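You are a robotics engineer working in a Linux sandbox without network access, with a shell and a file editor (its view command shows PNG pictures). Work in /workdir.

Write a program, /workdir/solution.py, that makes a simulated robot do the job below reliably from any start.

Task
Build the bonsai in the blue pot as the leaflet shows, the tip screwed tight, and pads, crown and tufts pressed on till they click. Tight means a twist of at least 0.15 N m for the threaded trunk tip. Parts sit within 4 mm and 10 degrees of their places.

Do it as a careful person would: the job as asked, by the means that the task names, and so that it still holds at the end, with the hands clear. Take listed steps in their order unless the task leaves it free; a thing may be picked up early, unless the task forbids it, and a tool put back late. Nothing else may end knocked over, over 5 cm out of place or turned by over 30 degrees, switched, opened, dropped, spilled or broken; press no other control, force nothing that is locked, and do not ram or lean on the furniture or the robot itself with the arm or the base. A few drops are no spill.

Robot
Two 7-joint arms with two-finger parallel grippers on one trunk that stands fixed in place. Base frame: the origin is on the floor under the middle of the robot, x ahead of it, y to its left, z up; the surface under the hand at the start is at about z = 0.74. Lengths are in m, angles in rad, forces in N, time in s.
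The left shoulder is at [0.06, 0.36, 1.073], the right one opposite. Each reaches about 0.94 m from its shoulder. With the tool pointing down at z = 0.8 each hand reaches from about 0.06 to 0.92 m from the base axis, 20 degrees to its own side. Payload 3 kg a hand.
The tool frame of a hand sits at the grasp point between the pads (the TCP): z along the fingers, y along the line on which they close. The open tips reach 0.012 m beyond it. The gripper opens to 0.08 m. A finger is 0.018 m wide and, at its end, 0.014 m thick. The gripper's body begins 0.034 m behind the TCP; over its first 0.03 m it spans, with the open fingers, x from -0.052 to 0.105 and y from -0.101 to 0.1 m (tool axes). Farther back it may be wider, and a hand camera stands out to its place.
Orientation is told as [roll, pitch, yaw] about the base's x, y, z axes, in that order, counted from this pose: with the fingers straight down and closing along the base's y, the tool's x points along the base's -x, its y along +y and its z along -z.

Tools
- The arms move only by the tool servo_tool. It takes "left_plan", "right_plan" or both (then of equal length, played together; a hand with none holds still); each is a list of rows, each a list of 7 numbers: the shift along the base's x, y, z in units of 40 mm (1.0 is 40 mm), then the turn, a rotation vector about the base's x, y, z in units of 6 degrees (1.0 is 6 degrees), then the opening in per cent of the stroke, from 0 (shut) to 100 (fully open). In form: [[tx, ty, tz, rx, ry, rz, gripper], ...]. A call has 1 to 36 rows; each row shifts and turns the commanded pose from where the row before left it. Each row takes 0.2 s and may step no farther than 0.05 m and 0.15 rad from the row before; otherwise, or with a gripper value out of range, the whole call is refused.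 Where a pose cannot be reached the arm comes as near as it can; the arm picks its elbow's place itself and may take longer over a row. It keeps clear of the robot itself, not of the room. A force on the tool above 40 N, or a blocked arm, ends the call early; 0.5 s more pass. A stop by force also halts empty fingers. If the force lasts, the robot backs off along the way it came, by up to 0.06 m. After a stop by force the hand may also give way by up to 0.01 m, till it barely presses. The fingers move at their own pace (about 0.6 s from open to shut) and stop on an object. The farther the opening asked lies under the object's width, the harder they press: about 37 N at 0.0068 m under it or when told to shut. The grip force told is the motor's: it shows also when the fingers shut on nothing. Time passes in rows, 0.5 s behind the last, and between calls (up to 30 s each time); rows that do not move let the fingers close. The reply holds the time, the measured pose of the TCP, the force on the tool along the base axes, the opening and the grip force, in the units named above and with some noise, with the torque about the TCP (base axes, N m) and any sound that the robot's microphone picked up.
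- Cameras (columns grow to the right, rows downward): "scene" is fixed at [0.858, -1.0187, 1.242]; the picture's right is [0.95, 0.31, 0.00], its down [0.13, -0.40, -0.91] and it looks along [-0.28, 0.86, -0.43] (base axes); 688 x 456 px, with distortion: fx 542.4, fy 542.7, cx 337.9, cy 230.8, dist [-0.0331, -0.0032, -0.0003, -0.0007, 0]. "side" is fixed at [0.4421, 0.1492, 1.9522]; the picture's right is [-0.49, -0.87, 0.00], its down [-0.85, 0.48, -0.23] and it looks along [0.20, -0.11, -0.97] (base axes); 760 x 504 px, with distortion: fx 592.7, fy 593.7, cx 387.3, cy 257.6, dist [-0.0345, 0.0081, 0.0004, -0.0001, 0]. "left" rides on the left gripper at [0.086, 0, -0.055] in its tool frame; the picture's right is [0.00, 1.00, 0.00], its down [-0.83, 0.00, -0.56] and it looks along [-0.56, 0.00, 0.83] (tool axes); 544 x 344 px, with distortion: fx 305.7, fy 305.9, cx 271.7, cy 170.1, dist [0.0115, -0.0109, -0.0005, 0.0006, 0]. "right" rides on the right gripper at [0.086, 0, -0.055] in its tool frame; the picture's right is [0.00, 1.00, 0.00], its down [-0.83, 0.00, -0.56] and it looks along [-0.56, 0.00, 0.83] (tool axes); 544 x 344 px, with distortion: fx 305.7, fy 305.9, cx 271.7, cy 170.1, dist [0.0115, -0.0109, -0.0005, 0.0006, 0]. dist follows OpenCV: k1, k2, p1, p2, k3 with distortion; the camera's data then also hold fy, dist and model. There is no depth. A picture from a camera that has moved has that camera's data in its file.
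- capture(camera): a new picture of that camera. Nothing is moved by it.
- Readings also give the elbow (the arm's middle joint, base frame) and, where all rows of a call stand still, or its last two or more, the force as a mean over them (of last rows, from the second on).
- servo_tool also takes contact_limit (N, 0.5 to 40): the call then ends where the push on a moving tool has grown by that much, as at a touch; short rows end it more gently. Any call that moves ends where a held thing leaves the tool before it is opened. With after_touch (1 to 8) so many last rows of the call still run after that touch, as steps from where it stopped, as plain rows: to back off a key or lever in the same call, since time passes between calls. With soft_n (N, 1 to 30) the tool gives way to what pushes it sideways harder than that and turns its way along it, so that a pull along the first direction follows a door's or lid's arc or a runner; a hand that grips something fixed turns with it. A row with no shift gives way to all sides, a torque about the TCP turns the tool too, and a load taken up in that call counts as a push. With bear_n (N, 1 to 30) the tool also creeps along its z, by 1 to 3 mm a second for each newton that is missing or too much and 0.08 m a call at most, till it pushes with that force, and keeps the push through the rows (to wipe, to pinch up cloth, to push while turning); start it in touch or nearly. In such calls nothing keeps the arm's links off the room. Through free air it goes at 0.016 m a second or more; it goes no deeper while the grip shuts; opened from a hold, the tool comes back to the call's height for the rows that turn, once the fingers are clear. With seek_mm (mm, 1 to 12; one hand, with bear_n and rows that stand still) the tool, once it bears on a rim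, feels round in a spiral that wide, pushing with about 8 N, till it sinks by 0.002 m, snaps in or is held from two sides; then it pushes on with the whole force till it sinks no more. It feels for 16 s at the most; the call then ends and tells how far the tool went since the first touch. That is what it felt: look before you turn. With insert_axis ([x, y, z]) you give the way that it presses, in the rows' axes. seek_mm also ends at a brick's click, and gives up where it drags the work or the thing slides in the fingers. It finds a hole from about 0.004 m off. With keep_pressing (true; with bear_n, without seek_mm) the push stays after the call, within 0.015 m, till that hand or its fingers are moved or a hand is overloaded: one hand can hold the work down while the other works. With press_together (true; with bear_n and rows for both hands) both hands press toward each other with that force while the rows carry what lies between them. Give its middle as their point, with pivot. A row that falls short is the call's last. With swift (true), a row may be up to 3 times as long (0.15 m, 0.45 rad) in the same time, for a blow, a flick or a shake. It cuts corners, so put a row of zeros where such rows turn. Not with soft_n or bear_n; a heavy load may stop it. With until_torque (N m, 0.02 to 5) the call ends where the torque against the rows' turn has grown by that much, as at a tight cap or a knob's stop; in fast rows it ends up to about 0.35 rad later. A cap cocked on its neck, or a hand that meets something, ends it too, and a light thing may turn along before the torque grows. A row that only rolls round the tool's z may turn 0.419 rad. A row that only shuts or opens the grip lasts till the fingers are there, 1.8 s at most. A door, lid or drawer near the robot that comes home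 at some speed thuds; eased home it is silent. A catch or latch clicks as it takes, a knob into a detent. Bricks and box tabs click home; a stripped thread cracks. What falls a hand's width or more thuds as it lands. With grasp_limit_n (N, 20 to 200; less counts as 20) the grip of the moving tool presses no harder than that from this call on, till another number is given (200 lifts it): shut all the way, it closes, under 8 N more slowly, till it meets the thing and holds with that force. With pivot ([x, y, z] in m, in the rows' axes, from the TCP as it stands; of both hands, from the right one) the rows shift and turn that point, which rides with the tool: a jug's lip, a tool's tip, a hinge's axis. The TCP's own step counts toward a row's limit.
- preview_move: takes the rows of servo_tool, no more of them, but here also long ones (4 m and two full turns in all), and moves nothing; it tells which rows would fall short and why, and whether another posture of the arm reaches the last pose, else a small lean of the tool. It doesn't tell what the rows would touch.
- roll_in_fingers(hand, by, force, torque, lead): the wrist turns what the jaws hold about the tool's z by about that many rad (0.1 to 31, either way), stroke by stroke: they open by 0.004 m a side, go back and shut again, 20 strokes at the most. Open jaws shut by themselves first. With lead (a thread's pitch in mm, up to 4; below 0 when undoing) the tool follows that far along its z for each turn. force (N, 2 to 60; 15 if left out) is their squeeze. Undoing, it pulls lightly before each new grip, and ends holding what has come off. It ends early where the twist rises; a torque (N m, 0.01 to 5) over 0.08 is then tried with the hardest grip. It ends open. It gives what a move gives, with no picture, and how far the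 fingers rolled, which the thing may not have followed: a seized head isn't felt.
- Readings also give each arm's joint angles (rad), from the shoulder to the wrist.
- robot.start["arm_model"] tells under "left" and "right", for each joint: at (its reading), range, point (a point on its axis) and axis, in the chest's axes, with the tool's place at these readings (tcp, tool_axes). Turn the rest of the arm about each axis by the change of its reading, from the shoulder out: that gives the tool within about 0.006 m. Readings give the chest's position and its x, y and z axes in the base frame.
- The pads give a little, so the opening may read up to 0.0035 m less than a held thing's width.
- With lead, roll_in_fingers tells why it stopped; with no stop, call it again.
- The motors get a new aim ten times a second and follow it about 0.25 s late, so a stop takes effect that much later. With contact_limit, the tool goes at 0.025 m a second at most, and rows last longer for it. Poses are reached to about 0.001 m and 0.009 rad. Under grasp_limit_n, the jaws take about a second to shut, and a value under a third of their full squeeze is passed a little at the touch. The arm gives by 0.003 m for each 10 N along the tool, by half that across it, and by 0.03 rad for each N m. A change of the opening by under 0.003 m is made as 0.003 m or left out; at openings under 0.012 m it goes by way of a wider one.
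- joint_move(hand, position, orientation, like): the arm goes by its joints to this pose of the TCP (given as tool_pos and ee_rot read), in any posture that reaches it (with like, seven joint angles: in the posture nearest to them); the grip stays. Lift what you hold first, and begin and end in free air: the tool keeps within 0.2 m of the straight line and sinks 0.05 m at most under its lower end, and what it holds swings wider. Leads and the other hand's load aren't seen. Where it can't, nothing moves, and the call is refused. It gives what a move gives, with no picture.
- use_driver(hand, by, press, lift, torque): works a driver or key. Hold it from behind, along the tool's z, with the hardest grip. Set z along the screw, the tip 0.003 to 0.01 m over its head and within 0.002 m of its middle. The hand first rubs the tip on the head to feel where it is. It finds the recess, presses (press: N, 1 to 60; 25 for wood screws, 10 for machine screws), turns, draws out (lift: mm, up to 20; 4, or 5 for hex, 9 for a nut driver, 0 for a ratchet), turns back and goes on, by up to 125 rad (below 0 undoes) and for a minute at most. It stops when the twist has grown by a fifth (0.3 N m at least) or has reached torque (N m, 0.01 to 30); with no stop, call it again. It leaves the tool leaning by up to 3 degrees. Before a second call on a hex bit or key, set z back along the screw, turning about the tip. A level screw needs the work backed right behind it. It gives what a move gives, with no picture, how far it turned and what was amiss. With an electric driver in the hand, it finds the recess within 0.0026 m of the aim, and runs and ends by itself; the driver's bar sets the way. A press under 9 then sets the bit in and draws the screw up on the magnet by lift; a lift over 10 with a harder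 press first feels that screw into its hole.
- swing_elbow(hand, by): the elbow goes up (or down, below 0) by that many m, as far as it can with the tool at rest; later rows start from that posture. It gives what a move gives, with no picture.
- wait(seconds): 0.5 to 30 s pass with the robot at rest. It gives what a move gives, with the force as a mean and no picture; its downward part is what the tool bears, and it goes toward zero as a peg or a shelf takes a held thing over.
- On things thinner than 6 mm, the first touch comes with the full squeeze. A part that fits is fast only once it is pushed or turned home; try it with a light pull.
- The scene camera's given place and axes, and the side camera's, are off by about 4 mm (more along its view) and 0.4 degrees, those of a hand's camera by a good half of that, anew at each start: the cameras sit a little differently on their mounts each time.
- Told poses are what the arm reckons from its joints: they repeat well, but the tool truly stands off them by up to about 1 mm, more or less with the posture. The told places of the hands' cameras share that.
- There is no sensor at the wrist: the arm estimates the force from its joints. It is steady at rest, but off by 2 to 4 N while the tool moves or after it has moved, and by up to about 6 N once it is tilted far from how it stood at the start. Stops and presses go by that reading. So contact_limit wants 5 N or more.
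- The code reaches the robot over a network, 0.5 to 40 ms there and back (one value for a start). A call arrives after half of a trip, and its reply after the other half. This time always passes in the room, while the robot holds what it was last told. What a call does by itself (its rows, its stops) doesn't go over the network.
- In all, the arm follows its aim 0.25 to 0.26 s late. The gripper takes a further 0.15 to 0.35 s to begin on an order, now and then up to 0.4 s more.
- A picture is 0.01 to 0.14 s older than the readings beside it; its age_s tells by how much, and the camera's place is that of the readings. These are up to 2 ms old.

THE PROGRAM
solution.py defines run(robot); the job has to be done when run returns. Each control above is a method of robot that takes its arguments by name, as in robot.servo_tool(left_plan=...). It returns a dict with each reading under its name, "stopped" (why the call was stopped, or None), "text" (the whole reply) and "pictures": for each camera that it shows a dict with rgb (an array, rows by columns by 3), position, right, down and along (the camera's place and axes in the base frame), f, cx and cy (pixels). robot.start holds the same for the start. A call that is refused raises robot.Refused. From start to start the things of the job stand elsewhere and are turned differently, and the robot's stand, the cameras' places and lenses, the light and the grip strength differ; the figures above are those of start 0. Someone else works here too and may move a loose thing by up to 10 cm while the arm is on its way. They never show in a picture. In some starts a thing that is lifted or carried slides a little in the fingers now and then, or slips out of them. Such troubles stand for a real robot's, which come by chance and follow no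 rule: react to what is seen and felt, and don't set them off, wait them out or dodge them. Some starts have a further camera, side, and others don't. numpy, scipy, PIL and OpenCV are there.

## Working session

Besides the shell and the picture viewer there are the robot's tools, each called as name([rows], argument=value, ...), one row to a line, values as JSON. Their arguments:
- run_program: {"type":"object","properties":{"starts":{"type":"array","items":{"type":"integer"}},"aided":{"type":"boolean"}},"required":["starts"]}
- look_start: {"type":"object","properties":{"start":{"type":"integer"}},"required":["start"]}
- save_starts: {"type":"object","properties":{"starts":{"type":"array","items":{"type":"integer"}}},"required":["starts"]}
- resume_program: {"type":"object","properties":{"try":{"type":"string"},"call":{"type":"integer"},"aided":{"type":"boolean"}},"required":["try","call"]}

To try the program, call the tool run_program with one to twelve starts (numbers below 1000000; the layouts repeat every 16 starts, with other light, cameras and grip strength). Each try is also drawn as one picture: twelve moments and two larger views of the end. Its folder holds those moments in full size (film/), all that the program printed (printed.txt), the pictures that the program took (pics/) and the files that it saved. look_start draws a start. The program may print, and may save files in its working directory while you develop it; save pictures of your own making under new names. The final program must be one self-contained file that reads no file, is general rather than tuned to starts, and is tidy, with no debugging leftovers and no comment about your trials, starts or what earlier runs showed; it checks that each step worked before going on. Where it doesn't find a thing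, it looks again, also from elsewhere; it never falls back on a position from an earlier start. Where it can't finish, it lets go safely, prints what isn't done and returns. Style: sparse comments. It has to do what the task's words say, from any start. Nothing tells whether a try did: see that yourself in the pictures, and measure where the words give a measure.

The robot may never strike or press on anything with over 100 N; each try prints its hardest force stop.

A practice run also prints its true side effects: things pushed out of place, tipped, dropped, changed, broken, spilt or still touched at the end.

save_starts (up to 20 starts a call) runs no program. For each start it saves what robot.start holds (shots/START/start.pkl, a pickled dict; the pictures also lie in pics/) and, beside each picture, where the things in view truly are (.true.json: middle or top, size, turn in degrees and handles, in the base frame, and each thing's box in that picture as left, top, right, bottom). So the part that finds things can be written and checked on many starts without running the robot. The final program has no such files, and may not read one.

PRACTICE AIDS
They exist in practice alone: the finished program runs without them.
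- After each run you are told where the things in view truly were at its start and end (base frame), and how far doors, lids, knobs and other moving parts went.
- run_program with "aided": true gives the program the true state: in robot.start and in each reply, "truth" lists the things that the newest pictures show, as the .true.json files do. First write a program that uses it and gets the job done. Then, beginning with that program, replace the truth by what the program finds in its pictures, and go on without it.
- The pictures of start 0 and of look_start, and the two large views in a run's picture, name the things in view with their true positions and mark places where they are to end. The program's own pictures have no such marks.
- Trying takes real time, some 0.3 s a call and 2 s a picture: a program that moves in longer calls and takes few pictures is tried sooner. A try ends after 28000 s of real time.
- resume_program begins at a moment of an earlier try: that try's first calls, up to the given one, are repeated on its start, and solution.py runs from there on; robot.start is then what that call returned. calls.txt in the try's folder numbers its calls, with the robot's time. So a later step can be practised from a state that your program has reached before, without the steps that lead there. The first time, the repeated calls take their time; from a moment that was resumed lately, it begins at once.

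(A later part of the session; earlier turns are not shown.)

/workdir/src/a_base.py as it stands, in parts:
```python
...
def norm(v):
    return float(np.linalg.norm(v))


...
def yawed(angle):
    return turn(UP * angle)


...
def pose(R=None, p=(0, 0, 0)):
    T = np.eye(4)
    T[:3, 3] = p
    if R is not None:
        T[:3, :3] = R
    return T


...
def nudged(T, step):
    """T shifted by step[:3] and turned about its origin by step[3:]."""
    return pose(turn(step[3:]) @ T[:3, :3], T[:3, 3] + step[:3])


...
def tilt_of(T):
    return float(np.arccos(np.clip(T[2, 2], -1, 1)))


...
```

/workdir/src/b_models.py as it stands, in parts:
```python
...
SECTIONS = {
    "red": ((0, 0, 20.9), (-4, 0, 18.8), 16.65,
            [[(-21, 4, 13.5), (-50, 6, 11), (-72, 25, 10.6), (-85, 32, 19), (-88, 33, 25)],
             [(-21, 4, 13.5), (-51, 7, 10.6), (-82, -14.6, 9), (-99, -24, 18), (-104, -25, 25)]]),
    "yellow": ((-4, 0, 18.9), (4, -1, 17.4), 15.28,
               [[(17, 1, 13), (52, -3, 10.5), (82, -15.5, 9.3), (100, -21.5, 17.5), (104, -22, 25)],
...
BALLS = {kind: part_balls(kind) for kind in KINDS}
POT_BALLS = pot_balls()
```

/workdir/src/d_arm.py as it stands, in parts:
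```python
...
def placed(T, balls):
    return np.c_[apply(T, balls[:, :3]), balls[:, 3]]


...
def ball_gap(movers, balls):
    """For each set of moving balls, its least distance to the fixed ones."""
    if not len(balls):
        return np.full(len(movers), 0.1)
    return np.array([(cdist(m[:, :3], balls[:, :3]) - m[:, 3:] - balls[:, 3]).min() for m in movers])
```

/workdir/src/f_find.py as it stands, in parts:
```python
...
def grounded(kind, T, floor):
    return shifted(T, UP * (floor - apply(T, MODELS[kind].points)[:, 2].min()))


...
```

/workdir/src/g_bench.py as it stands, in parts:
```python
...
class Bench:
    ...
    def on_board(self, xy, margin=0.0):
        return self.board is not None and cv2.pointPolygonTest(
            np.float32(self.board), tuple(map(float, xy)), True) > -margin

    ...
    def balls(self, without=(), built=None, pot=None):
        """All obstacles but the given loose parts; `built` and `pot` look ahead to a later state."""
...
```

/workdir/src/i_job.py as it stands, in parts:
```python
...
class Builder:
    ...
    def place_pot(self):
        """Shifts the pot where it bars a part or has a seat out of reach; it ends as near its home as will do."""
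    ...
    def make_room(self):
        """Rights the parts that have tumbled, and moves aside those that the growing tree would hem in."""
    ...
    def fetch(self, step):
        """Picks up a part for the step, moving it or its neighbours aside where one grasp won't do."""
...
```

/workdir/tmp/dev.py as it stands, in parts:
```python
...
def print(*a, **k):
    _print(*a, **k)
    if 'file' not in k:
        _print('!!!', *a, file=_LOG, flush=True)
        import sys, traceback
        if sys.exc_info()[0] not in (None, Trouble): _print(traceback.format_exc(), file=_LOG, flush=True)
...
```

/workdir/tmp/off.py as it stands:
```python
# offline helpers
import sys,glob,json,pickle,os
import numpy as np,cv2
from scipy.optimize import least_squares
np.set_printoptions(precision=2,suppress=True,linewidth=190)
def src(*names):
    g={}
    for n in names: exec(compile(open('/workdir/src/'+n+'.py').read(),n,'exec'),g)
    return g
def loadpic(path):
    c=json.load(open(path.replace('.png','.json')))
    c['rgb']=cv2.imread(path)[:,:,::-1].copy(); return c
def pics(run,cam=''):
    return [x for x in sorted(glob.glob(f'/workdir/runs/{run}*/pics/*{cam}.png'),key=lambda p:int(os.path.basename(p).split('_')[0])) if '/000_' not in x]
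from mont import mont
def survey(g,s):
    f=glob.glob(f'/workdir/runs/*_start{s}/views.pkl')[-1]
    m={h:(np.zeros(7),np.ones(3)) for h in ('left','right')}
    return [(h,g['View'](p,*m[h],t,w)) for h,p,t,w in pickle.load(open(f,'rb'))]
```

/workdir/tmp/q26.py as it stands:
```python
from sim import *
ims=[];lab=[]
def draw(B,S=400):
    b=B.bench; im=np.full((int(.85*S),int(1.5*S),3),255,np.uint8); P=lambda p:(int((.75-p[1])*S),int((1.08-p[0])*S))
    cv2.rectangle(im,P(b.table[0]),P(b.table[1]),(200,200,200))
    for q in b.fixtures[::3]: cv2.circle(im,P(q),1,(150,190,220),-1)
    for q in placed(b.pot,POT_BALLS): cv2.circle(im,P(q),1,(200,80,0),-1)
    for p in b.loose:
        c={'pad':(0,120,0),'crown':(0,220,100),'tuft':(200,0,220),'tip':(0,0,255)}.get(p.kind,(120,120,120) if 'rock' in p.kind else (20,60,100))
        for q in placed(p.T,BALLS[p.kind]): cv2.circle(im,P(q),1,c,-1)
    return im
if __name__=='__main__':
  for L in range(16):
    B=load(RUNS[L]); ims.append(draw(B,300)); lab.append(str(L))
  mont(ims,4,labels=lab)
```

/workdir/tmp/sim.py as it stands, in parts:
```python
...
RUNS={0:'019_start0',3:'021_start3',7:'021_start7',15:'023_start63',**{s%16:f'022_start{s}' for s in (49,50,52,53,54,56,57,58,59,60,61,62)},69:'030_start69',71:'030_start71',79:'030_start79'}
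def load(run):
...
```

View /workdir/tmp/a.png

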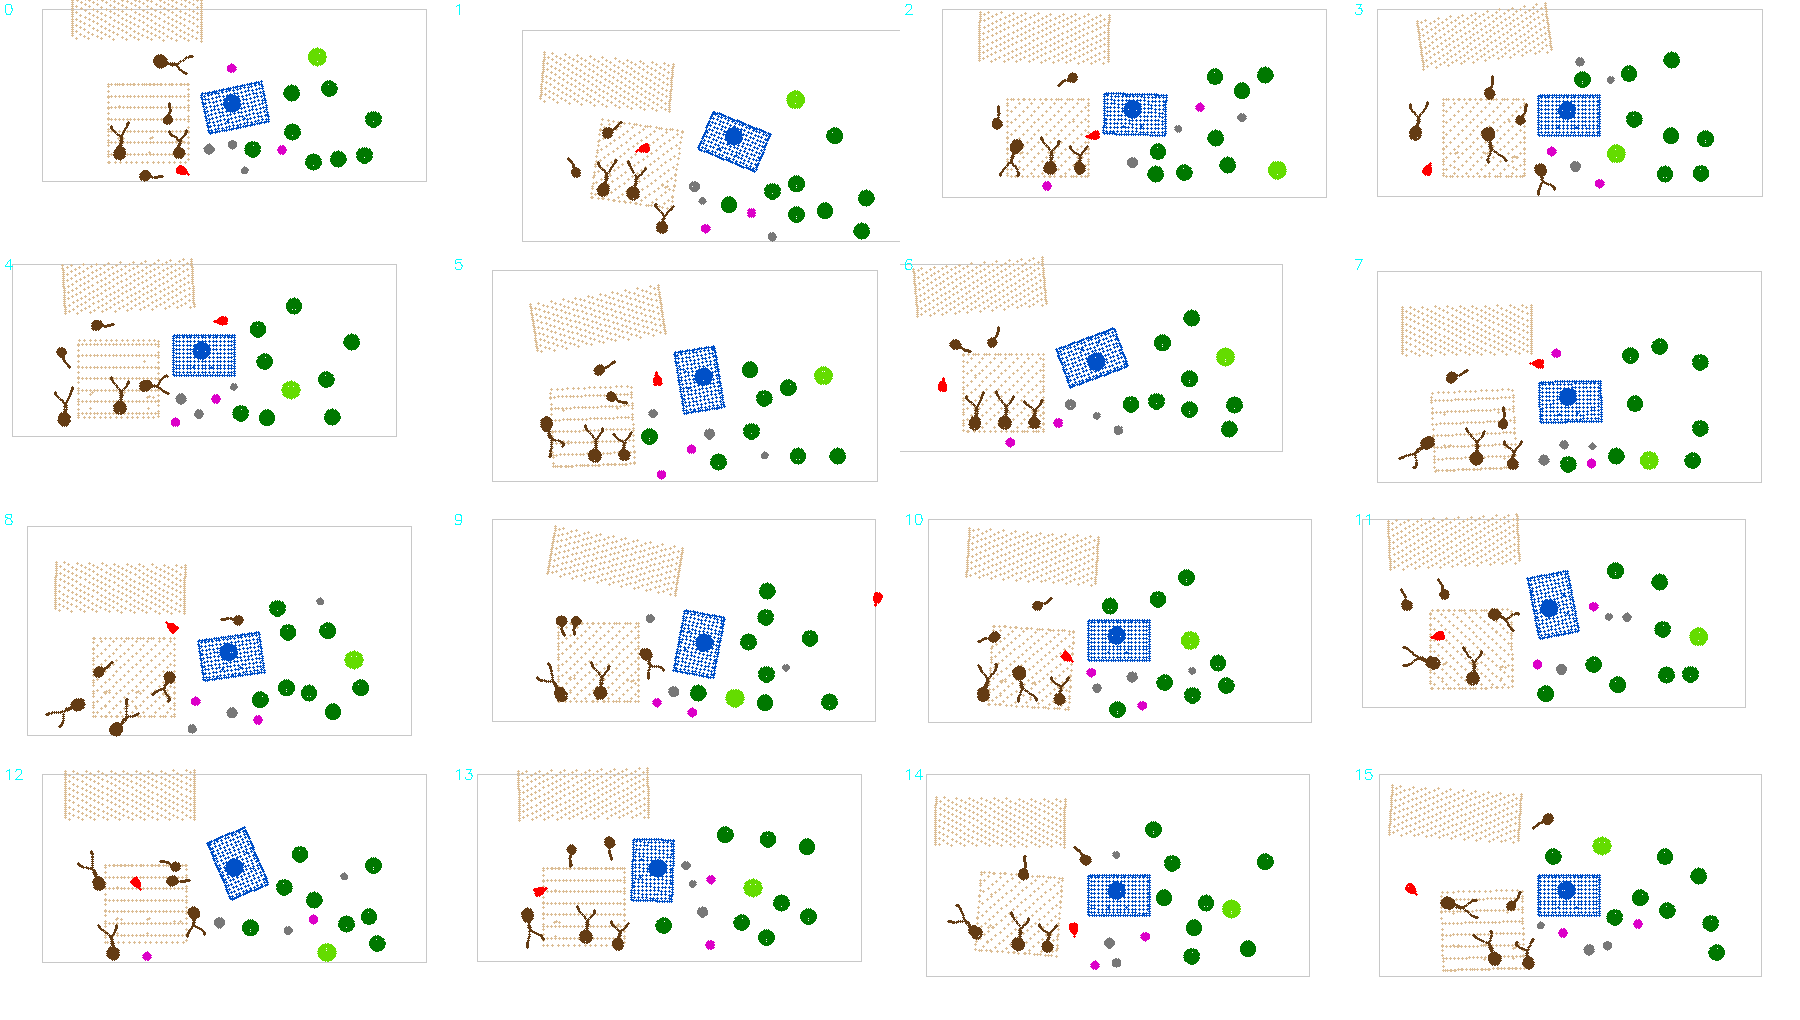

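```bash
cd /workdir/tmp; cat > syn.py <<'E'
# dry runs on perturbed layouts: syn.py first last
from sim import *
from q26 import draw
def make(seed):
    rng=np.random.default_rng(seed); B=load(RUNS[seed%16]); b=B.bench
    SH=np.array([[.06,.36],[.06,-.36]])
    def reach(xy): return np.linalg.norm(SH-xy,axis=1).min()
    for p in b.loose:
        if p.kind=='tip' and p.T[1,3]<-.5: p.T=grounded('tip',pose(p.T[:3,:3],[.7,.55,.75]),b.floor)
    def ok(balls,others,gap):
        lo,hi=b.table
        return ball_gap([balls],others)[0]>gap and np.all(balls[:,:2]>lo+.01) and np.all(balls[:,:2]<hi-.01)
    flat=b.fixtures*[1,1,0,1]
    F=lambda x:x*[1,1,0,1]
    small=[p for p in b.loose if p.kind not in SECTIONS and not b.on_board(p.T[:2,3],.02)]
    keep=[p for p in b.loose if p not in small]
    for _ in range(200):
        T=nudged(b.pot,np.r_[rng.uniform(-.04,.04,2),0,0,0,rng.uniform(-np.pi,np.pi)])
        if T[0,3]<.78 and ok(F(placed(T,POT_BALLS)),np.vstack([flat]+[F(placed(p.T,BALLS[p.kind])) for p in keep]),.012): b.pot=T; break
    places=[p.T[:2,3].copy() for p in small]; rng.shuffle(places); done=keep[:]
    for p,xy in zip(small,places):
        others=np.vstack([flat,F(placed(b.pot,POT_BALLS))]+[F(placed(q.T,BALLS[q.kind])) for q in done])
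        for k in range(400):
            to=xy+rng.normal(0,.03+k*.0005,2); T=pose(yawed(rng.uniform(0,6.3))@p.T[:3,:3],[*to,p.T[2,3]])
            if reach(to)<.88 and not b.on_board(to,.02) and ok(F(placed(T,BALLS[p.kind])),others,.02): p.T=T; break
        done.append(p)
    for p in keep:
        if p.kind in SECTIONS and tilt_of(p.T)<.05 and not b.on_board(p.T[:2,3],.02):
            others=np.vstack([flat,F(placed(b.pot,POT_BALLS))]+[F(placed(q.T,BALLS[q.kind])) for q in b.loose if q is not p])
            for k in range(50):
                T=nudged(p.T,np.r_[rng.normal(0,.03,2),0,0,0,rng.uniform(-np.pi,np.pi)])
                if reach(T[:2,3])<.86 and ok(F(placed(T,BALLS[p.kind])),others,.01): p.T=T; break
    B.pot_home=b.pot
    return B
def dry(B):
    t=time.time(); B.out=[]; fails=0
    B.place_pot(); B.out.append(f'({time.time()-t:.0f}s)'); B.make_room(); B.out.append(f'({time.time()-t:.0f}s)')
    for s in B.steps:
        for k in range(2):
            try: p=B.fetch(s); B.out.append(f'{s.kind[:3]}{p.hand.name[0].upper()}{p.cost:.1f}' if p.cost>2 else '.'); break
            except Trouble as e:
                B.out.append(f'{"FAIL" if k else "retry"} {s.kind}'); fails+=k
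                if not k: B.place_pot(); B.make_room()
        if fails: break
        B.bench.built.append(s)
    return f'{"BAD" if fails else "ok"} {time.time()-t:.0f}s '+' '.join(B.out)
if __name__=='__main__':
    for seed in (range(int(sys.argv[1]),int(sys.argv[2])) if len(sys.argv)==3 else map(int,sys.argv[2:])):
        print(seed,dry(make(seed)),flush=True)
E
rm -rf /workdir/tmp/snap; OMP_NUM_THREADS=1 OPENBLAS_NUM_THREADS=1 nohup python3 syn.py 0 48 > syn0.txt 2>&1 &
sleep 100; cat /workdir/tmp/syn0.txt
```

```text
0 ok 84s [pad [579. -69.]->[ 625. -403.] 0.2] [POT [-69. -40.] 20] [pad [860. -11.]->[850.  32.] 2.1] [pad [850.  32.]->[850.  47.] 1.5] [pad [850.  47.]->[850.  47.] 1.4] [POT [69. 40.] -20] (18s) [pad [850.  47.]->[565. 467.] 1.3] (31s) . . . . . redL3.1 . . . . . . . . . . . . . .
```

run_program(starts=[100,102,105,106,107,108,109,110])

```text
start 100: the program ran to its end; ended at 1135 s after 606 calls; force stops 0; side effects: none; picture: runs/041_start100/film.png
truly, at the start (base frame, m): glazed pot middle [0.745, 0.07, 0.839], turned -90.0 degrees; large rock middle [0.597, 0.145, 0.76], turned -84.0 degrees; medium rock middle [0.55, 0.09, 0.755], turned 71.0 degrees; small rock middle [0.639, -0.031, 0.753], turned -148.0 degrees; thickest trunk section middle [0.615, 0.348, 0.768], turned -178.0 degrees; thick trunk section middle [0.578, 0.54, 0.755], turned -3.0 degrees; medium trunk section middle [0.649, 0.233, 0.764], turned 179.0 degrees; thin trunk section middle [0.843, 0.405, 0.759], turned 83.0 degrees; thinnest trunk section middle [0.736, 0.533, 0.759], turned -144.0 degrees; blossom tuft middle [0.524, 0.167, 0.75], turned -66.0 degrees; blossom tuft middle [0.6, 0.029, 0.75], turned -100.0 degrees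; foliage pad middle [0.539, -0.14, 0.75], turned 178.0 degrees; foliage pad middle [0.555, -0.054, 0.75], turned 125.0 degrees; foliage pad middle [0.667, -0.338, 0.75], turned -67.0 degrees; foliage pad middle [0.914, -0.229, 0.75], turned -69.0 degrees; foliage pad middle [0.835, -0.11, 0.75], turned -94.0 degrees
truly, at the end (base frame, m): glazed pot middle [0.677, 0.063, 0.846], turned -111.0 degrees; large rock middle [0.549, -0.259, 0.76], turned -61.0 degrees; medium rock middle [0.55, 0.09, 0.755], turned 71.0 degrees; small rock middle [0.522, 0.052, 0.753], turned -94.0 degrees; thickest trunk section middle [0.615, 0.348, 0.768], turned -178.0 degrees; thick trunk section middle [0.578, 0.54, 0.755], turned -3.0 degrees; medium trunk section middle [0.649, 0.233, 0.764], turned 179.0 degrees; thin trunk section middle [0.843, 0.405, 0.759], turned 83.0 degrees; thinnest trunk section middle [0.736, 0.533, 0.759], turned -144.0 degrees; blossom tuft middle [0.524, 0.167, 0.75], turned -66.0 degrees; blossom tuft middle [0.603, 0.048, 0.75], turned -141.0 degrees; foliage pad middle [0.539, -0.14, 0.75], turned 178.0 degrees; foliage pad middle [0.555, -0.054, 0.75], turned 125.0 degrees; foliage pad middle [0.667, -0.338, 0.75], turned -67.0 degrees; foliage pad middle [0.914, -0.229, 0.75], turned -69.0 degrees; foliage pad middle [0.835, -0.11, 0.75], turned -94.0 degrees
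large rock: the grip missed the pot
large rock: the grip missed the pot
large rock: the grip missed the pot
large rock: the grip missed the pot
large rock: the grip missed the pot
large rock: the grip missed the pot
large rock: the grip missed the pot
large rock: the grip missed the pot
Not done: large rock, medium rock, small rock, tuft, tuft, red section, yellow section, blue section, white section, orange section, tip, pad on the red section, pad on the red section, pad on the yellow section, pad on the yellow section, pad on the blue section, pad on the blue section, pad on the white section, pad on the orange section, crown on the tip

start 102: the program ran to its end; ended at 1075 s after 565 calls; force stops 0; side effects: none; picture: runs/041_start102/film.png
truly, at the start (base frame, m): glazed pot middle [0.736, 0.109, 0.839], turned 110.0 degrees; large rock middle [0.583, 0.181, 0.76], turned -73.0 degrees; medium rock middle [0.497, 0.022, 0.755], turned 107.0 degrees; small rock middle [0.545, 0.093, 0.753], turned -73.0 degrees; thickest trunk section middle [0.565, 0.398, 0.768], turned -178.0 degrees; thick trunk section middle [0.564, 0.503, 0.768], turned -4.0 degrees; medium trunk section middle [0.551, 0.306, 0.768], turned -91.0 degrees; thin trunk section middle [0.768, 0.547, 0.759], turned 55.0 degrees; thinnest trunk section middle [0.809, 0.435, 0.759], turned -15.0 degrees; blossom tuft middle [0.52, 0.223, 0.75], turned 87.0 degrees; blossom tuft middle [0.456, 0.382, 0.75], turned -158.0 degrees; foliage pad middle [0.789, -0.124, 0.75], turned -119.0 degrees; foliage pad middle [0.593, -0.104, 0.75], turned -72.0 degrees; foliage pad middle [0.499, -0.348, 0.75], turned -53.0 degrees; foliage pad middle [0.669, -0.215,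 0.75], turned 132.0 degrees; foliage pad middle [0.872, -0.224, 0.75], turned 98.0 degrees
truly, at the end (base frame, m): glazed pot middle [0.732, 0.111, 0.839], turned 112.0 degrees; large rock middle [0.738, 0.186, 0.797], turned -30.0 degrees; medium rock middle [0.678, 0.17, 0.792], turned -103.0 degrees; small rock middle [0.792, 0.057, 0.79], turned -152.0 degrees; thickest trunk section middle [0.735, 0.055, 0.817], turned 113.0 degrees; thick trunk section middle [0.698, 0.135, 0.843], turned 113.0 degrees; medium trunk section middle [0.693, 0.084, 0.869], turned 113.0 degrees; thin trunk section middle [0.727, 0.076, 0.895], turned 112.0 degrees; thinnest trunk section middle [0.714, 0.117, 0.921], turned 112.0 degrees; blossom tuft middle [0.76, 0.148, 0.796], turned 88.0 degrees; blossom tuft middle [0.783, 0.093, 0.796], turned 161.0 degrees; foliage pad middle [0.784, 0.011, 0.836], turned 143.0 degrees; foliage pad middle [0.7, 0.202, 0.862], turned -10.0 degrees; foliage pad middle [0.708, 0.148, 0.94], turned -81.0 degrees; foliage pad middle [0.655, 0.164, 0.862], turned -36.0 degrees; foliage pad middle [0.642, 0.093, 0.888], turned 150.0 degrees
The bonsai is built.

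start 105: the program ran to its end; ended at 1073 s after 592 calls; force stops 0; side effects: none; picture: runs/041_start105/film.png
truly, at the start (base frame, m): glazed pot middle [0.634, -0.08, 0.839], turned 169.0 degrees; large rock middle [0.478, 0.006, 0.76], turned -83.0 degrees; medium rock middle [0.722, 0.082, 0.755], turned 129.0 degrees; small rock middle [0.554, -0.37, 0.753], turned 130.0 degrees; thickest trunk section middle [0.515, 0.248, 0.768], turned -178.0 degrees; thick trunk section middle [0.501, 0.411, 0.76], turned 32.0 degrees; medium trunk section middle [0.574, 0.081, 0.756], turned 113.0 degrees; thin trunk section middle [0.695, 0.379, 0.77], turned -1.0 degrees; thinnest trunk section middle [0.696, 0.331, 0.77], turned -178.0 degrees; blossom tuft middle [0.408, -0.056, 0.75], turned -138.0 degrees; blossom tuft middle [0.441, 0.062, 0.75], turned -113.0 degrees; foliage pad middle [0.816, -0.308, 0.75], turned 173.0 degrees; foliage pad middle [0.44, -0.298, 0.75], turned -43.0 degrees; foliage pad middle [0.443, -0.516, 0.75], turned 14.0 degrees; foliage pad middle [0.729, -0.301, 0.75], turned 5.0 degrees; foliage pad middle [0.534, -0.303, 0.75], turned -85.0 degrees
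truly, at the end (base frame, m): glazed pot middle [0.632, -0.081, 0.839], turned 170.0 degrees; large rock middle [0.571, -0.036, 0.797], turned 75.0 degrees; medium rock middle [0.555, -0.095, 0.792], turned -23.0 degrees; small rock middle [0.708, -0.059, 0.79], turned -132.0 degrees; thickest trunk section middle [0.68, -0.109, 0.817], turned 169.0 degrees; thick trunk section middle [0.593, -0.097, 0.843], turned 170.0 degrees; medium trunk section middle [0.634, -0.128, 0.869], turned 172.0 degrees; thin trunk section middle [0.658, -0.103, 0.895], turned 171.0 degrees; thinnest trunk section middle [0.617, -0.093, 0.921], turned 170.0 degrees; blossom tuft middle [0.615, -0.037, 0.796], turned -146.0 degrees; blossom tuft middle [0.674, -0.048, 0.796], turned -32.0 degrees; foliage pad middle [0.599, -0.167, 0.888], turned -126.0 degrees; foliage pad middle [0.656, -0.171, 0.888], turned 159.0 degrees; foliage pad middle [0.587, -0.081, 0.94], turned 4.0 degrees; foliage pad middle [0.538, -0.059, 0.862], turned -4.0 degrees; foliage pad middle [0.546, -0.117, 0.862], turned -144.0 degrees
The bonsai is built.

start 106: the program ran to its end; ended at 1192 s after 615 calls; force stops 0; side effects: none; picture: runs/041_start106/film.png
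truly, at the start (base frame, m): glazed pot middle [0.645, 0.02, 0.839], turned -90.0 degrees; large rock middle [0.523, -0.022, 0.76], turned -73.0 degrees; medium rock middle [0.485, 0.095, 0.755], turned 72.0 degrees; small rock middle [0.544, -0.223, 0.753], turned 80.0 degrees; thickest trunk section middle [0.493, 0.341, 0.764], turned 19.0 degrees; thick trunk section middle [0.51, 0.468, 0.759], turned -16.0 degrees; medium trunk section middle [0.479, 0.22, 0.768], turned -95.0 degrees; thin trunk section middle [0.654, 0.457, 0.768], turned -83.0 degrees; thinnest trunk section middle [0.772, 0.273, 0.759], turned -54.0 degrees; blossom tuft middle [0.427, -0.058, 0.75], turned 73.0 degrees; blossom tuft middle [0.537, 0.113, 0.75], turned -115.0 degrees; foliage pad middle [0.506, -0.133, 0.75], turned 13.0 degrees; foliage pad middle [0.496, -0.337, 0.75], turned 7.0 degrees; foliage pad middle [0.859, -0.205, 0.75], turned -45.0 degrees; foliage pad middle [0.462, -0.225, 0.75], turned -177.0 degrees; foliage pad middle [0.415, 0.025, 0.75], turned 62.0 degrees
truly, at the end (base frame, m): glazed pot middle [0.627, -0.016, 0.839], turned -91.0 degrees; large rock middle [0.592, -0.083, 0.797], turned 151.0 degrees; medium rock middle [0.654, -0.09, 0.792], turned -36.0 degrees; small rock middle [0.592, 0.057, 0.79], turned 3.0 degrees; thickest trunk section middle [0.647, 0.037, 0.817], turned -92.0 degrees; thick trunk section middle [0.648, -0.052, 0.843], turned -91.0 degrees; medium trunk section middle [0.673, -0.006, 0.869], turned -90.0 degrees; thin trunk section middle [0.644, 0.014, 0.895], turned -91.0 degrees; thinnest trunk section middle [0.64, -0.028, 0.921], turned -91.0 degrees; blossom tuft middle [0.587, 0.021, 0.796], turned 82.0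 degrees; blossom tuft middle [0.586, -0.039, 0.796], turned 174.0 degrees; foliage pad middle [0.677, 0.079, 0.836], turned -108.0 degrees; foliage pad middle [0.634, -0.06, 0.94], turned 136.0 degrees; foliage pad middle [0.713, 0.022, 0.888], turned 5.0 degrees; foliage pad middle [0.716, -0.035, 0.888], turned -8.0 degrees; foliage pad middle [0.62, -0.112, 0.862], turned 149.0 degrees
The bonsai is built.

start 107: the program ran to its end; ended at 1230 s after 623 calls; force stops 0; side effects: none; picture: runs/041_start107/film.png
truly, at the start (base frame, m): glazed pot middle [0.764, 0.073, 0.839], turned 11.0 degrees; large rock middle [0.549, 0.048, 0.76], turned -61.0 degrees; medium rock middle [0.725, -0.174, 0.755], turned -105.0 degrees; small rock middle [0.724, -0.113, 0.753], turned 88.0 degrees; thickest trunk section middle [0.563, 0.339, 0.768], turned -177.0 degrees; thick trunk section middle [0.576, 0.519, 0.759], turned 72.0 degrees; medium trunk section middle [0.724, 0.237, 0.765], turned 157.0 degrees; thin trunk section middle [0.784, 0.564, 0.759], turned -171.0 degrees; thinnest trunk section middle [0.818, 0.446, 0.759], turned 30.0 degrees; blossom tuft middle [0.566, 0.127, 0.75], turned -85.0 degrees; blossom tuft middle [0.76, -0.064, 0.75], turned -147.0 degrees; foliage pad middle [0.567, -0.064, 0.75], turned 15.0 degrees; foliage pad middle [0.685, -0.291, 0.75], turned -153.0 degrees; foliage pad middle [0.534, -0.386, 0.75], turned -22.0 degrees; foliage pad middle [0.844, -0.282, 0.75], turned -21.0 degrees; foliage pad middle [0.498, -0.143, 0.75], turned -98.0 degrees
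truly, at the end (base frame, m): glazed pot middle [0.725, 0.073, 0.839], turned 11.0 degrees; large rock middle [0.795, 0.051, 0.797], turned 72.0 degrees; medium rock middle [0.792, 0.114, 0.792], turned 41.0 degrees; small rock middle [0.66, 0.024, 0.79], turned 75.0 degrees; thickest trunk section middle [0.669, 0.082, 0.817], turned 11.0 degrees; thick trunk section middle [0.756, 0.101, 0.843], turned 11.0 degrees; medium trunk section middle [0.706, 0.116, 0.869], turned 12.0 degrees; thin trunk section middle [0.692, 0.084, 0.895], turned 10.0 degrees; thinnest trunk section middle [0.734, 0.089, 0.921], turned 10.0 degrees; blossom tuft middle [0.697, 0.027, 0.796], turned -15.0 degrees; blossom tuft middle [0.756, 0.038, 0.796], turned -177.0 degrees; foliage pad middle [0.622, 0.102, 0.836], turned 5.0 degrees; foliage pad middle [0.725, 0.165, 0.888], turned -73.0 degrees; foliage pad middle [0.766, 0.088, 0.94], turned -172.0 degrees; foliage pad middle [0.67, 0.149, 0.888], turned 28.0 degrees; foliage pad middle [0.82, 0.085, 0.862], turned -28.0 degrees
The bonsai is built.

start 108: the program ran to its end; ended at 1107 s after 576 calls; force stops 0; side effects: none; picture: runs/041_start108/film.png
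truly, at the start (base frame, m): glazed pot middle [0.751, -0.043, 0.839], turned 23.0 degrees; large rock middle [0.556, 0.017, 0.76], turned -102.0 degrees; medium rock middle [0.529, -0.211, 0.755], turned 98.0 degrees; small rock middle [0.708, -0.397, 0.753], turned 111.0 degrees; thickest trunk section middle [0.496, 0.38, 0.762], turned -167.0 degrees; thick trunk section middle [0.724, 0.445, 0.755], turned 25.0 degrees; medium trunk section middle [0.555, 0.098, 0.756], turned 91.0 degrees; thin trunk section middle [0.692, 0.153, 0.768], turned 81.0 degrees; thinnest trunk section middle [0.748, 0.186, 0.768], turned 78.0 degrees; blossom tuft middle [0.566, -0.294, 0.75], turned 30.0 degrees; blossom tuft middle [0.445, 0.259, 0.75], turned -149.0 degrees; foliage pad middle [0.538, -0.086, 0.75], turned -74.0 degrees; foliage pad middle [0.786, -0.25, 0.75], turned -108.0 degrees; foliage pad middle [0.487, -0.509, 0.75], turned -25.0 degrees; foliage pad middle [0.577, -0.481, 0.75], turned -24.0 degrees; foliage pad middle [0.552, -0.405, 0.75], turned -176.0 degrees
truly, at the end (base frame, m): glazed pot middle [0.71, -0.042, 0.839], turned 21.0 degrees; large rock middle [0.785, -0.05, 0.797], turned -64.0 degrees; medium rock middle [0.769, 0.011, 0.792], turned -74.0 degrees; small rock middle [0.655, -0.102, 0.79], turned -97.0 degrees; thickest trunk section middle [0.653, -0.043, 0.817], turned 21.0 degrees; thick trunk section middle [0.735, -0.008, 0.843], turned 22.0 degrees; medium trunk section middle [0.684, -0.002, 0.869], turned 21.0 degrees; thin trunk section middle [0.675, -0.036, 0.895], turned 21.0 degrees; thinnest trunk section middle [0.716, -0.025, 0.921], turned 20.0 degrees; blossom tuft middle [0.746, -0.071, 0.796], turned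 18.0 degrees; blossom tuft middle [0.69, -0.092, 0.796], turned 59.0 degrees; foliage pad middle [0.608, -0.091, 0.836], turned 173.0 degrees; foliage pad middle [0.802, -0.012, 0.862], turned -120.0 degrees; foliage pad middle [0.748, -0.02, 0.94], turned -155.0 degrees; foliage pad middle [0.647, -0.057, 0.914], turned 166.0 degrees; foliage pad middle [0.696, 0.049, 0.888], turned 52.0 degrees
The bonsai is built.

start 109: the program ran to its end; ended at 1512 s after 681 calls; force stops 0; side effects: none; picture: runs/041_start109/film.png
truly, at the start (base frame, m): glazed pot middle [0.729, 0.074, 0.839], turned 178.0 degrees; large rock middle [0.59, -0.093, 0.76], turned -54.0 degrees; medium rock middle [0.746, -0.037, 0.755], turned -94.0 degrees; small rock middle [0.684, -0.061, 0.753], turned -123.0 degrees; thickest trunk section middle [0.552, 0.295, 0.768], turned -178.0 degrees; thick trunk section middle [0.536, 0.475, 0.755], turned -169.0 degrees; medium trunk section middle [0.514, 0.19, 0.767], turned -99.0 degrees; thin trunk section middle [0.8, 0.219, 0.759], turned -4.0 degrees; thinnest trunk section middle [0.776, 0.344, 0.759], turned -174.0 degrees; blossom tuft middle [0.481, -0.117, 0.75], turned -61.0 degrees; blossom tuft middle [0.701, -0.121, 0.75], turned -54.0 degrees; foliage pad middle [0.505, -0.304, 0.75], turned 52.0 degrees; foliage pad middle [0.556, -0.223, 0.75], turned 2.0 degrees; foliage pad middle [0.809, -0.44, 0.75], turned -71.0 degrees; foliage pad middle [0.545, 0.037, 0.75], turned 68.0 degrees; foliage pad middle [0.835, -0.31, 0.75], turned 19.0 degrees
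truly, at the end (base frame, m): glazed pot middle [0.661, 0.072, 0.839], turned 168.0 degrees; large rock middle [0.605, 0.117, 0.797], turned -164.0 degrees; medium rock middle [0.583, 0.06, 0.792], turned 170.0 degrees; small rock middle [0.738, 0.092, 0.79], turned 165.0 degrees; thickest trunk section middle [0.709, 0.043, 0.817], turned 168.0 degrees; thick trunk section middle [0.622, 0.059, 0.843], turned 167.0 degrees; medium trunk section middle [0.661, 0.025, 0.869], turned 168.0 degrees; thin trunk section middle [0.687, 0.048, 0.895], turned 167.0 degrees; thinnest trunk section middle [0.647, 0.06, 0.921], turned 168.0 degrees; blossom tuft middle [0.705, 0.104, 0.796], turned -40.0 degrees; blossom tuft middle [0.646, 0.116, 0.797], turned 44.0 degrees; foliage pad middle [0.505, -0.304, 0.75], turned 52.0 degrees; foliage pad middle [0.556, -0.223, 0.75], turned 2.0 degrees; foliage pad middle [0.809, -0.44, 0.75], turned -71.0 degrees; foliage pad middle [0.486, -0.05, 0.75], turned -107.0 degrees; foliage pad middle [0.835, -0.31, 0.75], turned 19.0 degrees
tip: the pot is not where it was
pad on the red section: no grasp takes the pad to its place
pad on the red section: no grasp takes the pad to its place
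pad on the red section: no grasp takes the pad to its place
pad on the red section: no grasp takes the pad to its place
pad on the red section: no grasp takes the pad to its place
pad on the red section: no grasp takes the pad to its place
pad on the red section: no grasp takes the pad to its place
pad on the red section: the pot is not where it was
Not done: pad on the red section, pad on the red section, pad on the yellow section, pad on the yellow section, pad on the blue section, pad on the blue section, pad on the white section, pad on the orange section, crown on the tip

start 110: the program ran to its end; ended at 1092 s after 593 calls; force stops 0; side effects: none; picture: runs/041_start110/film.png
truly, at the start (base frame, m): glazed pot middle [0.645, 0.02, 0.839], turned -90.0 degrees; large rock middle [0.488, 0.051, 0.76], turned -85.0 degrees; medium rock middle [0.417, 0.03, 0.755], turned 56.0 degrees; small rock middle [0.781, 0.029, 0.753], turned 40.0 degrees; thickest trunk section middle [0.526, 0.352, 0.768], turned 177.0 degrees; thick trunk section middle [0.549, 0.535, 0.759], turned 44.0 degrees; medium trunk section middle [0.505, 0.26, 0.768], turned -96.0 degrees; thin trunk section middle [0.782, 0.143, 0.759], turned -149.0 degrees; thinnest trunk section middle [0.74, 0.338, 0.758], turned 5.0 degrees; blossom tuft middle [0.509, -0.069, 0.75], turned 39.0 degrees; blossom tuft middle [0.414, 0.101, 0.75], turned 12.0 degrees; foliage pad middle [0.469, -0.411, 0.75], turned -44.0 degrees; foliage pad middle [0.869, -0.094, 0.75], turned -2.0 degrees; foliage pad middle [0.761, -0.469, 0.75], turned 49.0 degrees; foliage pad middle [0.538, -0.23, 0.75], turned -112.0 degrees; foliage pad middle [0.64, -0.131, 0.75], turned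 91.0 degrees
truly, at the end (base frame, m): glazed pot middle [0.645, 0.019, 0.839], turned -90.0 degrees; large rock middle [0.611, -0.046, 0.797], turned -24.0 degrees; medium rock middle [0.673, -0.055, 0.792], turned 37.0 degrees; small rock middle [0.61, 0.09, 0.79], turned -53.0 degrees; thickest trunk section middle [0.664, 0.072, 0.817], turned -90.0 degrees; thick trunk section middle [0.667, -0.017, 0.843], turned -89.0 degrees; medium trunk section middle [0.691, 0.029, 0.869], turned -89.0 degrees; thin trunk section middle [0.662, 0.049, 0.895], turned -89.0 degrees; thinnest trunk section middle [0.659, 0.007, 0.921], turned -91.0 degrees; blossom tuft middle [0.605, -0.006, 0.796], turned 59.0 degrees; blossom tuft middle [0.605, 0.054, 0.796], turned -28.0 degrees; foliage pad middle [0.652, 0.083, 0.914], turned 107.0 degrees; foliage pad middle [0.64, -0.077, 0.862], turned -22.0 degrees; foliage pad middle [0.652, -0.025, 0.94], turned 161.0 degrees; foliage pad middle [0.696, -0.059, 0.862], turned -132.0 degrees; foliage pad middle [0.693, 0.115, 0.836], turned -49.0 degrees
The bonsai is built.
```

```bash
cd /workdir; cat tmp/syn0.txt | cut -c1-420; grep -v 'loose\|held \[\| part \[\|elbow' runs/041_start100/log.txt | cut -c1-210 | head -40
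```

```text
0 ok 84s [pad [579. -69.]->[ 625. -403.] 0.2] [POT [-69. -40.] 20] [pad [860. -11.]->[850.  32.] 2.1] [pad [850.  32.]->[850.  47.] 1.5] [pad [850.  47.]->[850.  47.] 1.4] [POT [69. 40.] -20] (18s) [pad [850.  47.]->[565. 467.] 1.3] (31s) . . . . . redL3.1 . . . . . . . . . . . . . .
1 ok 85s (4s) (12s) . . . . . redR2.1 . . . . . . . . . . . . . .
2 ok 129s (4s) [pad [630.  64.]->[ 618. -403.] 0.5] (25s) . . . . . . . . . . . . . . . . . . . .
3 ok 271s [crown [505. -33.]->[ 680. -235.] 0.0] [POT [-35. -20.] 0] [pad [831.  33.]->[815. 125.] 1.7] [pad [815. 125.]->[815. 125.] 0.6] [pad [815. 125.]->[815. 125.] 0.6] (60s) [pad [581. 111.]->[ 665. -340.] 0.4] (121s) . . . . . . . . . . . . padR2.7 . . . . . . .
4 ok 130s (14s) (44s) . . smaR2.7 . . redL2.1 . . whiL2.9 . . . . . . . . padR2.6 . .
5 ok 127s (11s) (20s) . . . . . redL3.0 yelL2.5 . . . . . . . . . . . . .
6 ok 78s (3s) (19s) . . . . . . . . . . . . . . . . . . . .
7 ok 77s (5s) [crown [763.  66.]->[ 518. -173.] 0.9] (19s) . . . . . redL2.0 . . . . . . . . . . . . . .
8 ok 75s (6s) [orange [727. -11.]->[ 553. -278.] 2.1] (21s) . . . . . . . . . . . . padL2.4 . . . . . . .
9 ok 84s (6s) (19s) . . . . . redL2.8 . bluR2.1 . . . . . . . . . . . .
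10 ok 151s [pad [536. -53.]->[ 718. -260.] 0.2] [POT [-69. -40.] 0] [POT [0. 0.] 0] (67s) [pad [836.  42.]->[748. 160.] 2.2] (92s) . . . . . redL2.2 . . . . . . . . . . . . . .
11 ok 112s [pad [560.  53.]->[480. -13.] 0.2] [tuft [598. 143.]->[495. 137.] 0.2] [POT [-40.   0.] 0] (40s) (52s) . . . . tufR2.8 redL2.3 . . . . . . padL2.3 . . . . . . .
12 ok 110s (5s) (15s) . . . . . . yelL2.3 bluL2.3 . . . . . . . . [pad [ 541. -423.]->[498.  50.] 0.2] . . . .
13 ok 136s (5s) (22s) . . . . . redL2.3 . . . . . padR2.2 . . [pad [ 716. -250.]->[500. -68.] 0.2] . . . . . .
14 ok 81s [pad [ 607. -100.]->[ 750. -285.] 0.3] [POT [-20. -35.] -20] [tuft [829.   9.]->[420. -60.] 1.9] (15s) [tip [820. -70.]->[480. 150.] 2.3] (32s) . . . . . redL2.5 . . . . . . . . . . . . . .
15 ok 71s [POT [-40. -69.] 0] [white [863. 125.]->[750. 235.] 3.2] [white [750. 235.]->[750. 235.] 0.0] [white [750. 235.]->[750. 235.] 0.0] [POT [40. 69.] 0] (13s) [pad [808. 108.]->[ 465. -215.] 1.8] (28s) . . smaR2.0 . . redL2.1 . . . . . . . . . . . . . .
16 ok 86s [small rock [583. -44.]->[505.  47.] 0.1] [POT [-35. -20.] 0] [tip [859.  20.]->[ 520. -253.] 3.7] (11s) [pad [ 668. -183.]->[ 700. -373.] 0.3] (29s) . . . . . redL2.8 yelL2.2 . . . . . . . . . . . . croR2.2
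17 ok 85s (4s) (13s) . . . . . redR2.1 . . . . tipR2.2 . . . . . . . . .
18 ok 70s (4s) (12s) . . . . . redL2.3 yelL2.2 . . . . . . . . . . . . .
19 ok 129s [pad [748. -88.]->[ 560. -340.] 0.2] [small rock [554.  -8.]->[ 560. -190.] 0.0] [POT [ -60. -104.] -20] [POT [0. 0.] 0] (61s) [pad [867.  21.]->[800. 110.] 1.7] [crown [ 829. -109.]->[ 695. -310.] 1.1] (81s) . . . . . redL2.3 . . . . tipR2.0 . . . . . . . . .
20 ok 86s [pad [583.  31.]->[ 730. -210.] 0.3] [POT [-40.   0.] 20] [pad [870. -48.]->[ 730. -315.] 1.7] (11s) [white [847. 437.]->[ 550. -285.] 2.6] [tip [513.  58.]->[ 850. -210.] 1.3] [pad [569. 135.]->[ 685. -420.] 0.5] (34s) . . . . . redL2.3 . . . . . . padL2.3 . . . . . . .
21 ok 80s (5s) (16s) . . . . . redL2.8 . . . . . . . . . . . . . .
22 ok 93s (4s) (15s) . . . . . redL2.3 . . . . . . . . . . . . . .
23 ok 71s (6s) [white [703. 354.]->[ 623. -233.] 2.3] (19s) . . . . . redL3.0 . . . . tipL3.2 padL2.3 . . . . . . . .
24 ok 59s (4s) (13s) . . . . . . . . . . . . . . . . . . . .
25 ok 63s (5s) (11s) . . . . . redL2.8 . bluR2.1 . . . . . . . . . . . .
26 ok 62s (5s) (13s) . . . . . redL2.3 yelL2.5 . . . . . . . . . . . . .
27 ok 137s [blue [736. 267.]->[480. 167.] 0.4] [POT [-35.  20.] 20] (69s) (83s) . . smaR2.3 . . . . . . . . . . . . padR2.4 padL2.4 padL2.7 . .
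28 ok 76s [POT [-40.   0.] 0] (7s) (19s) . . . . . redL3.2 yelL2.9 bluR2.4 . . . . . . . . . . . .
29 ok 82s [pad [542.  53.]->[470.   7.] 0.3] [POT [-40.   0.] 0] (13s) [white [862. 250.]->[470. -83.] 2.3] [tip [ 888. -142.]->[ 785. -158.] 1.9] (29s) . . . . . redL2.3 . . . . . . . . . . . . . .
30 ok 70s (6s) [crown [519. -53.]->[ 525. -345.] 0.1] (22s) . . . . . redL2.5 . . . . . . . . . . . . . .
31 ok 88s (6s) [white [859.  97.]->[435.  85.] 3.5] [tip [795.  82.]->[ 465. -200.] 2.4] (30s) . . . . . redL2.8 . . . . . . . . . . . . . .
32 ok 63s [POT [-40.   0.] 0] [pad [857. -31.]->[ 670. -313.] 2.1] [pad [ 670. -313.]->[ 550. -238.] 0.2] (8s) [blue [571. 156.]->[ 670. -373.] 0.6] (25s) . . . . . redL3.4 . . . . . . . . . . . . . .
33 ok 82s (4s) (13s) . . . . . redL2.4 . . . . . . . . . . . . . .
34 ok 59s (4s) (14s) . . . . . redL2.3 yelL2.2 . . . . . . . . . . . . .
[85|10|c50] pot [745.5  69.3 739.8] z[0.0, 0.0, 1.0] h-89.9 mounts [array([-0.1, -0.2, -1.4,  3.2, -3.2, -1.9,  3.7]), array([ 2. , -1.7,  1.1,  1. ,  6.3, -3.4,  0.4])]
[85|40|c50] >> shift_pot [-80.   0.   0.]mm [  0.   0. -20.]deg
[85|40|c50] >> move_aside ('tuft', array([600. ,  27.5]))
[85|40|c50] plan tuft left cost 0.23 lean -0 w 28 at [0. 0. 5.] drop 0 from [600.   27.5 753.8] z[0.0, 0.0, -1.0] h160.0 to [522.5   7.5 753.8] z[0.0, 0.0, -1.0] h120.0
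[130|41|c61]   took tuft w 0.0257 grip 33.5
[139|41|c65] >> move_aside ('small rock', array([639.2, -30.3]))
[139|41|c65] plan small rock left cost 0.08 lean -0 w 22 at [0.  0.  2.5] drop 0 from [639.2 -30.3 755.3] z[-0.0, 0.0, -1.0] h6.3 to [522.5  52.5 755.3] z[0.0, 0.0, -1.0] h60.0
[157|41|c79]   took small rock w 0.0192 grip 34.0
[171|42|c86]    pot [25] [-0.3  0.7  0.4]mm [-0.   0.  -0.1]deg share 0.96 n709 last 0.96 n709
[187|42|c95]    pot [26] [-1.6 -4.8  0.6]mm [ 0.  -0.  -0.7]deg share 0.38 n690 last 0.38 n690
[187|42|c95] >> move_aside ('tip', array([861.4,  -0.6]))
[187|45|c95] plan tip right cost 3.47 lean -165 w 35 at [-0.8  1.5  4.9] drop 0 from [857.7   6.1 758. ] z[0.43, 0.59, -0.68] h54.6 to [ 786.3 -228.   758. ] z[0.13, 0.72, -0.68] h80.0
[217|45|c113]   took tip w 0.028 grip 33.5
[321|54|c173]    pot [41, 42, 43, 44, 45, 46, 47, 48] [-1.9  0.8  1. ]mm [0.1 0.2 0.8]deg share 0.36 n6039 last 0.41 n724
[321|58|c173] perched tuft [41, 42, 43, 44, 45, 46, 47, 48] [692.7 -90.5 800. ] z[1.0, -0.07, -0.01] h174.6 0.17 n46
[321|58|c173] pot [666.7  67.1 739.8] z[0.0, 0.0, 1.0] h-110.6 mounts [array([-0.1, -0.2, -1.4,  3.2, -3.2, -1.9,  3.7]), array([ 2. , -1.7,  1.1,  1. ,  6.3, -3.4,  0.4])]
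[321|62|c173] >> shift_pot [78.8  2.2  0. ]mm [ 0.   0.  20.7]deg
[337|63|c175]    pot [49] [-0.9 -1.9  0.7]mm [-0.  -0.   0.2]deg share 0.39 n717 last 0.39 n717
!!! large rock: the grip missed the pot
[426|71|c228]    pot [62, 63, 64, 65, 66, 67, 68, 69] [-2.1  0.9  1.3]mm [0.1 0.2 0.7]deg share 0.37 n6047 last 0.41 n724
[426|75|c228] perched tuft [62, 63, 64, 65, 66, 67, 68, 69] [710.8 -99.  800.2] z[-0.56, 0.83, 0.0] h142.7 0.32 n19
[426|75|c228] pot [666.9  67.1 739.8] z[0.0, 0.0, 1.0] h-110.5 mounts [array([-0.1, -0.2, -1.4,  3.2, -3.2, -1.9,  3.7]), array([ 2. , -1.7,  1.1,  1. ,  6.3, -3.4,  0.4])]
[426|80|c228] >> shift_pot [78.6  2.1  0. ]mm [ 0.   0.  20.6]deg
[443|80|c230]    pot [70] [-0.9 -2.2  0.6]mm [-0.  -0.   0.1]deg share 0.37 n716 last 0.37 n716
!!! large rock: the grip missed the pot
[531|87|c282]    pot [83, 84, 85, 86, 87, 88, 89, 90] [-2.   0.8  1.1]mm [0.1 0.2 0.6]deg share 0.36 n6042 last 0.39 n721
[531|91|c282] perched tuft [83, 84, 85, 86, 87, 88, 89, 90] [723.3 -85.4 798.5] z[-0.86, -0.5, 0.0] h-136.4 0.43 n23
[531|91|c282] pot [667.2  67.  739.8] z[0.0, 0.0, 1.0] h-110.7 mounts [array([-0.1, -0.2, -1.4,  3.2, -3.2, -1.9,  3.7]), array([ 2. , -1.7,  1.1,  1. ,  6.3, -3.4,  0.4])]
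[531|95|c282] >> shift_pot [78.3  2.3  0. ]mm [ 0.   0.  20.7]deg
[531|95|c282] >> move_aside ('large rock', array([597.3, 141.5]))
[531|98|c282] plan large rock right cost 0.49 lean -0 w 36 at [0.  0.  2.5] drop 0 from [597.3 141.5 761.3] z[-0.0, 0.0, -1.0] h158.7 to [ 550.  -257.5  761.3] z[0.0, 0.0, -1.0] h180.0
[569|98|c299]   took large rock w 0.034 grip 34.0
[590|99|c307]    pot [93] [-1.1 -2.3  0.6]mm [-0.  -0.   0.3]deg share 0.37 n714 last 0.37 n714
!!! large rock: the grip missed the pot
[679|106|c363]    pot [106, 107, 108, 109, 110, 111, 112, 113] [-2.   1.   0.9]mm [0.1 0.2 0.6]deg share 0.37 n6033 last 0.49 n725
[679|110|c363] perched tuft [106, 107, 108, 109, 110, 111, 112, 113] [705.9 -91.6 791.4] z[-0.01, -0.0, 1.0] h0.1 0.16 n32
[679|110|c363] pot [667.7  66.8 739.8] z[0.0, 0.0, 1.0] h-110.7 mounts [array([-0.1, -0.2, -1.4,  3.2, -3.2, -1.9,  3.7]), array([ 2. , -1.7,  1.1,  1. ,  6.3, -3.4,  0.4])]
[679|114|c363] >> shift_pot [77.8  2.5  0. ]mm [ 0.   0.  20.7]deg
[694|114|c365]    pot [114] [-1.  -2.1  0.6]mm [-0.  -0.   0.2]deg share 0.38 n713 last 0.38 n713
!!! large rock: the grip missed the pot
```

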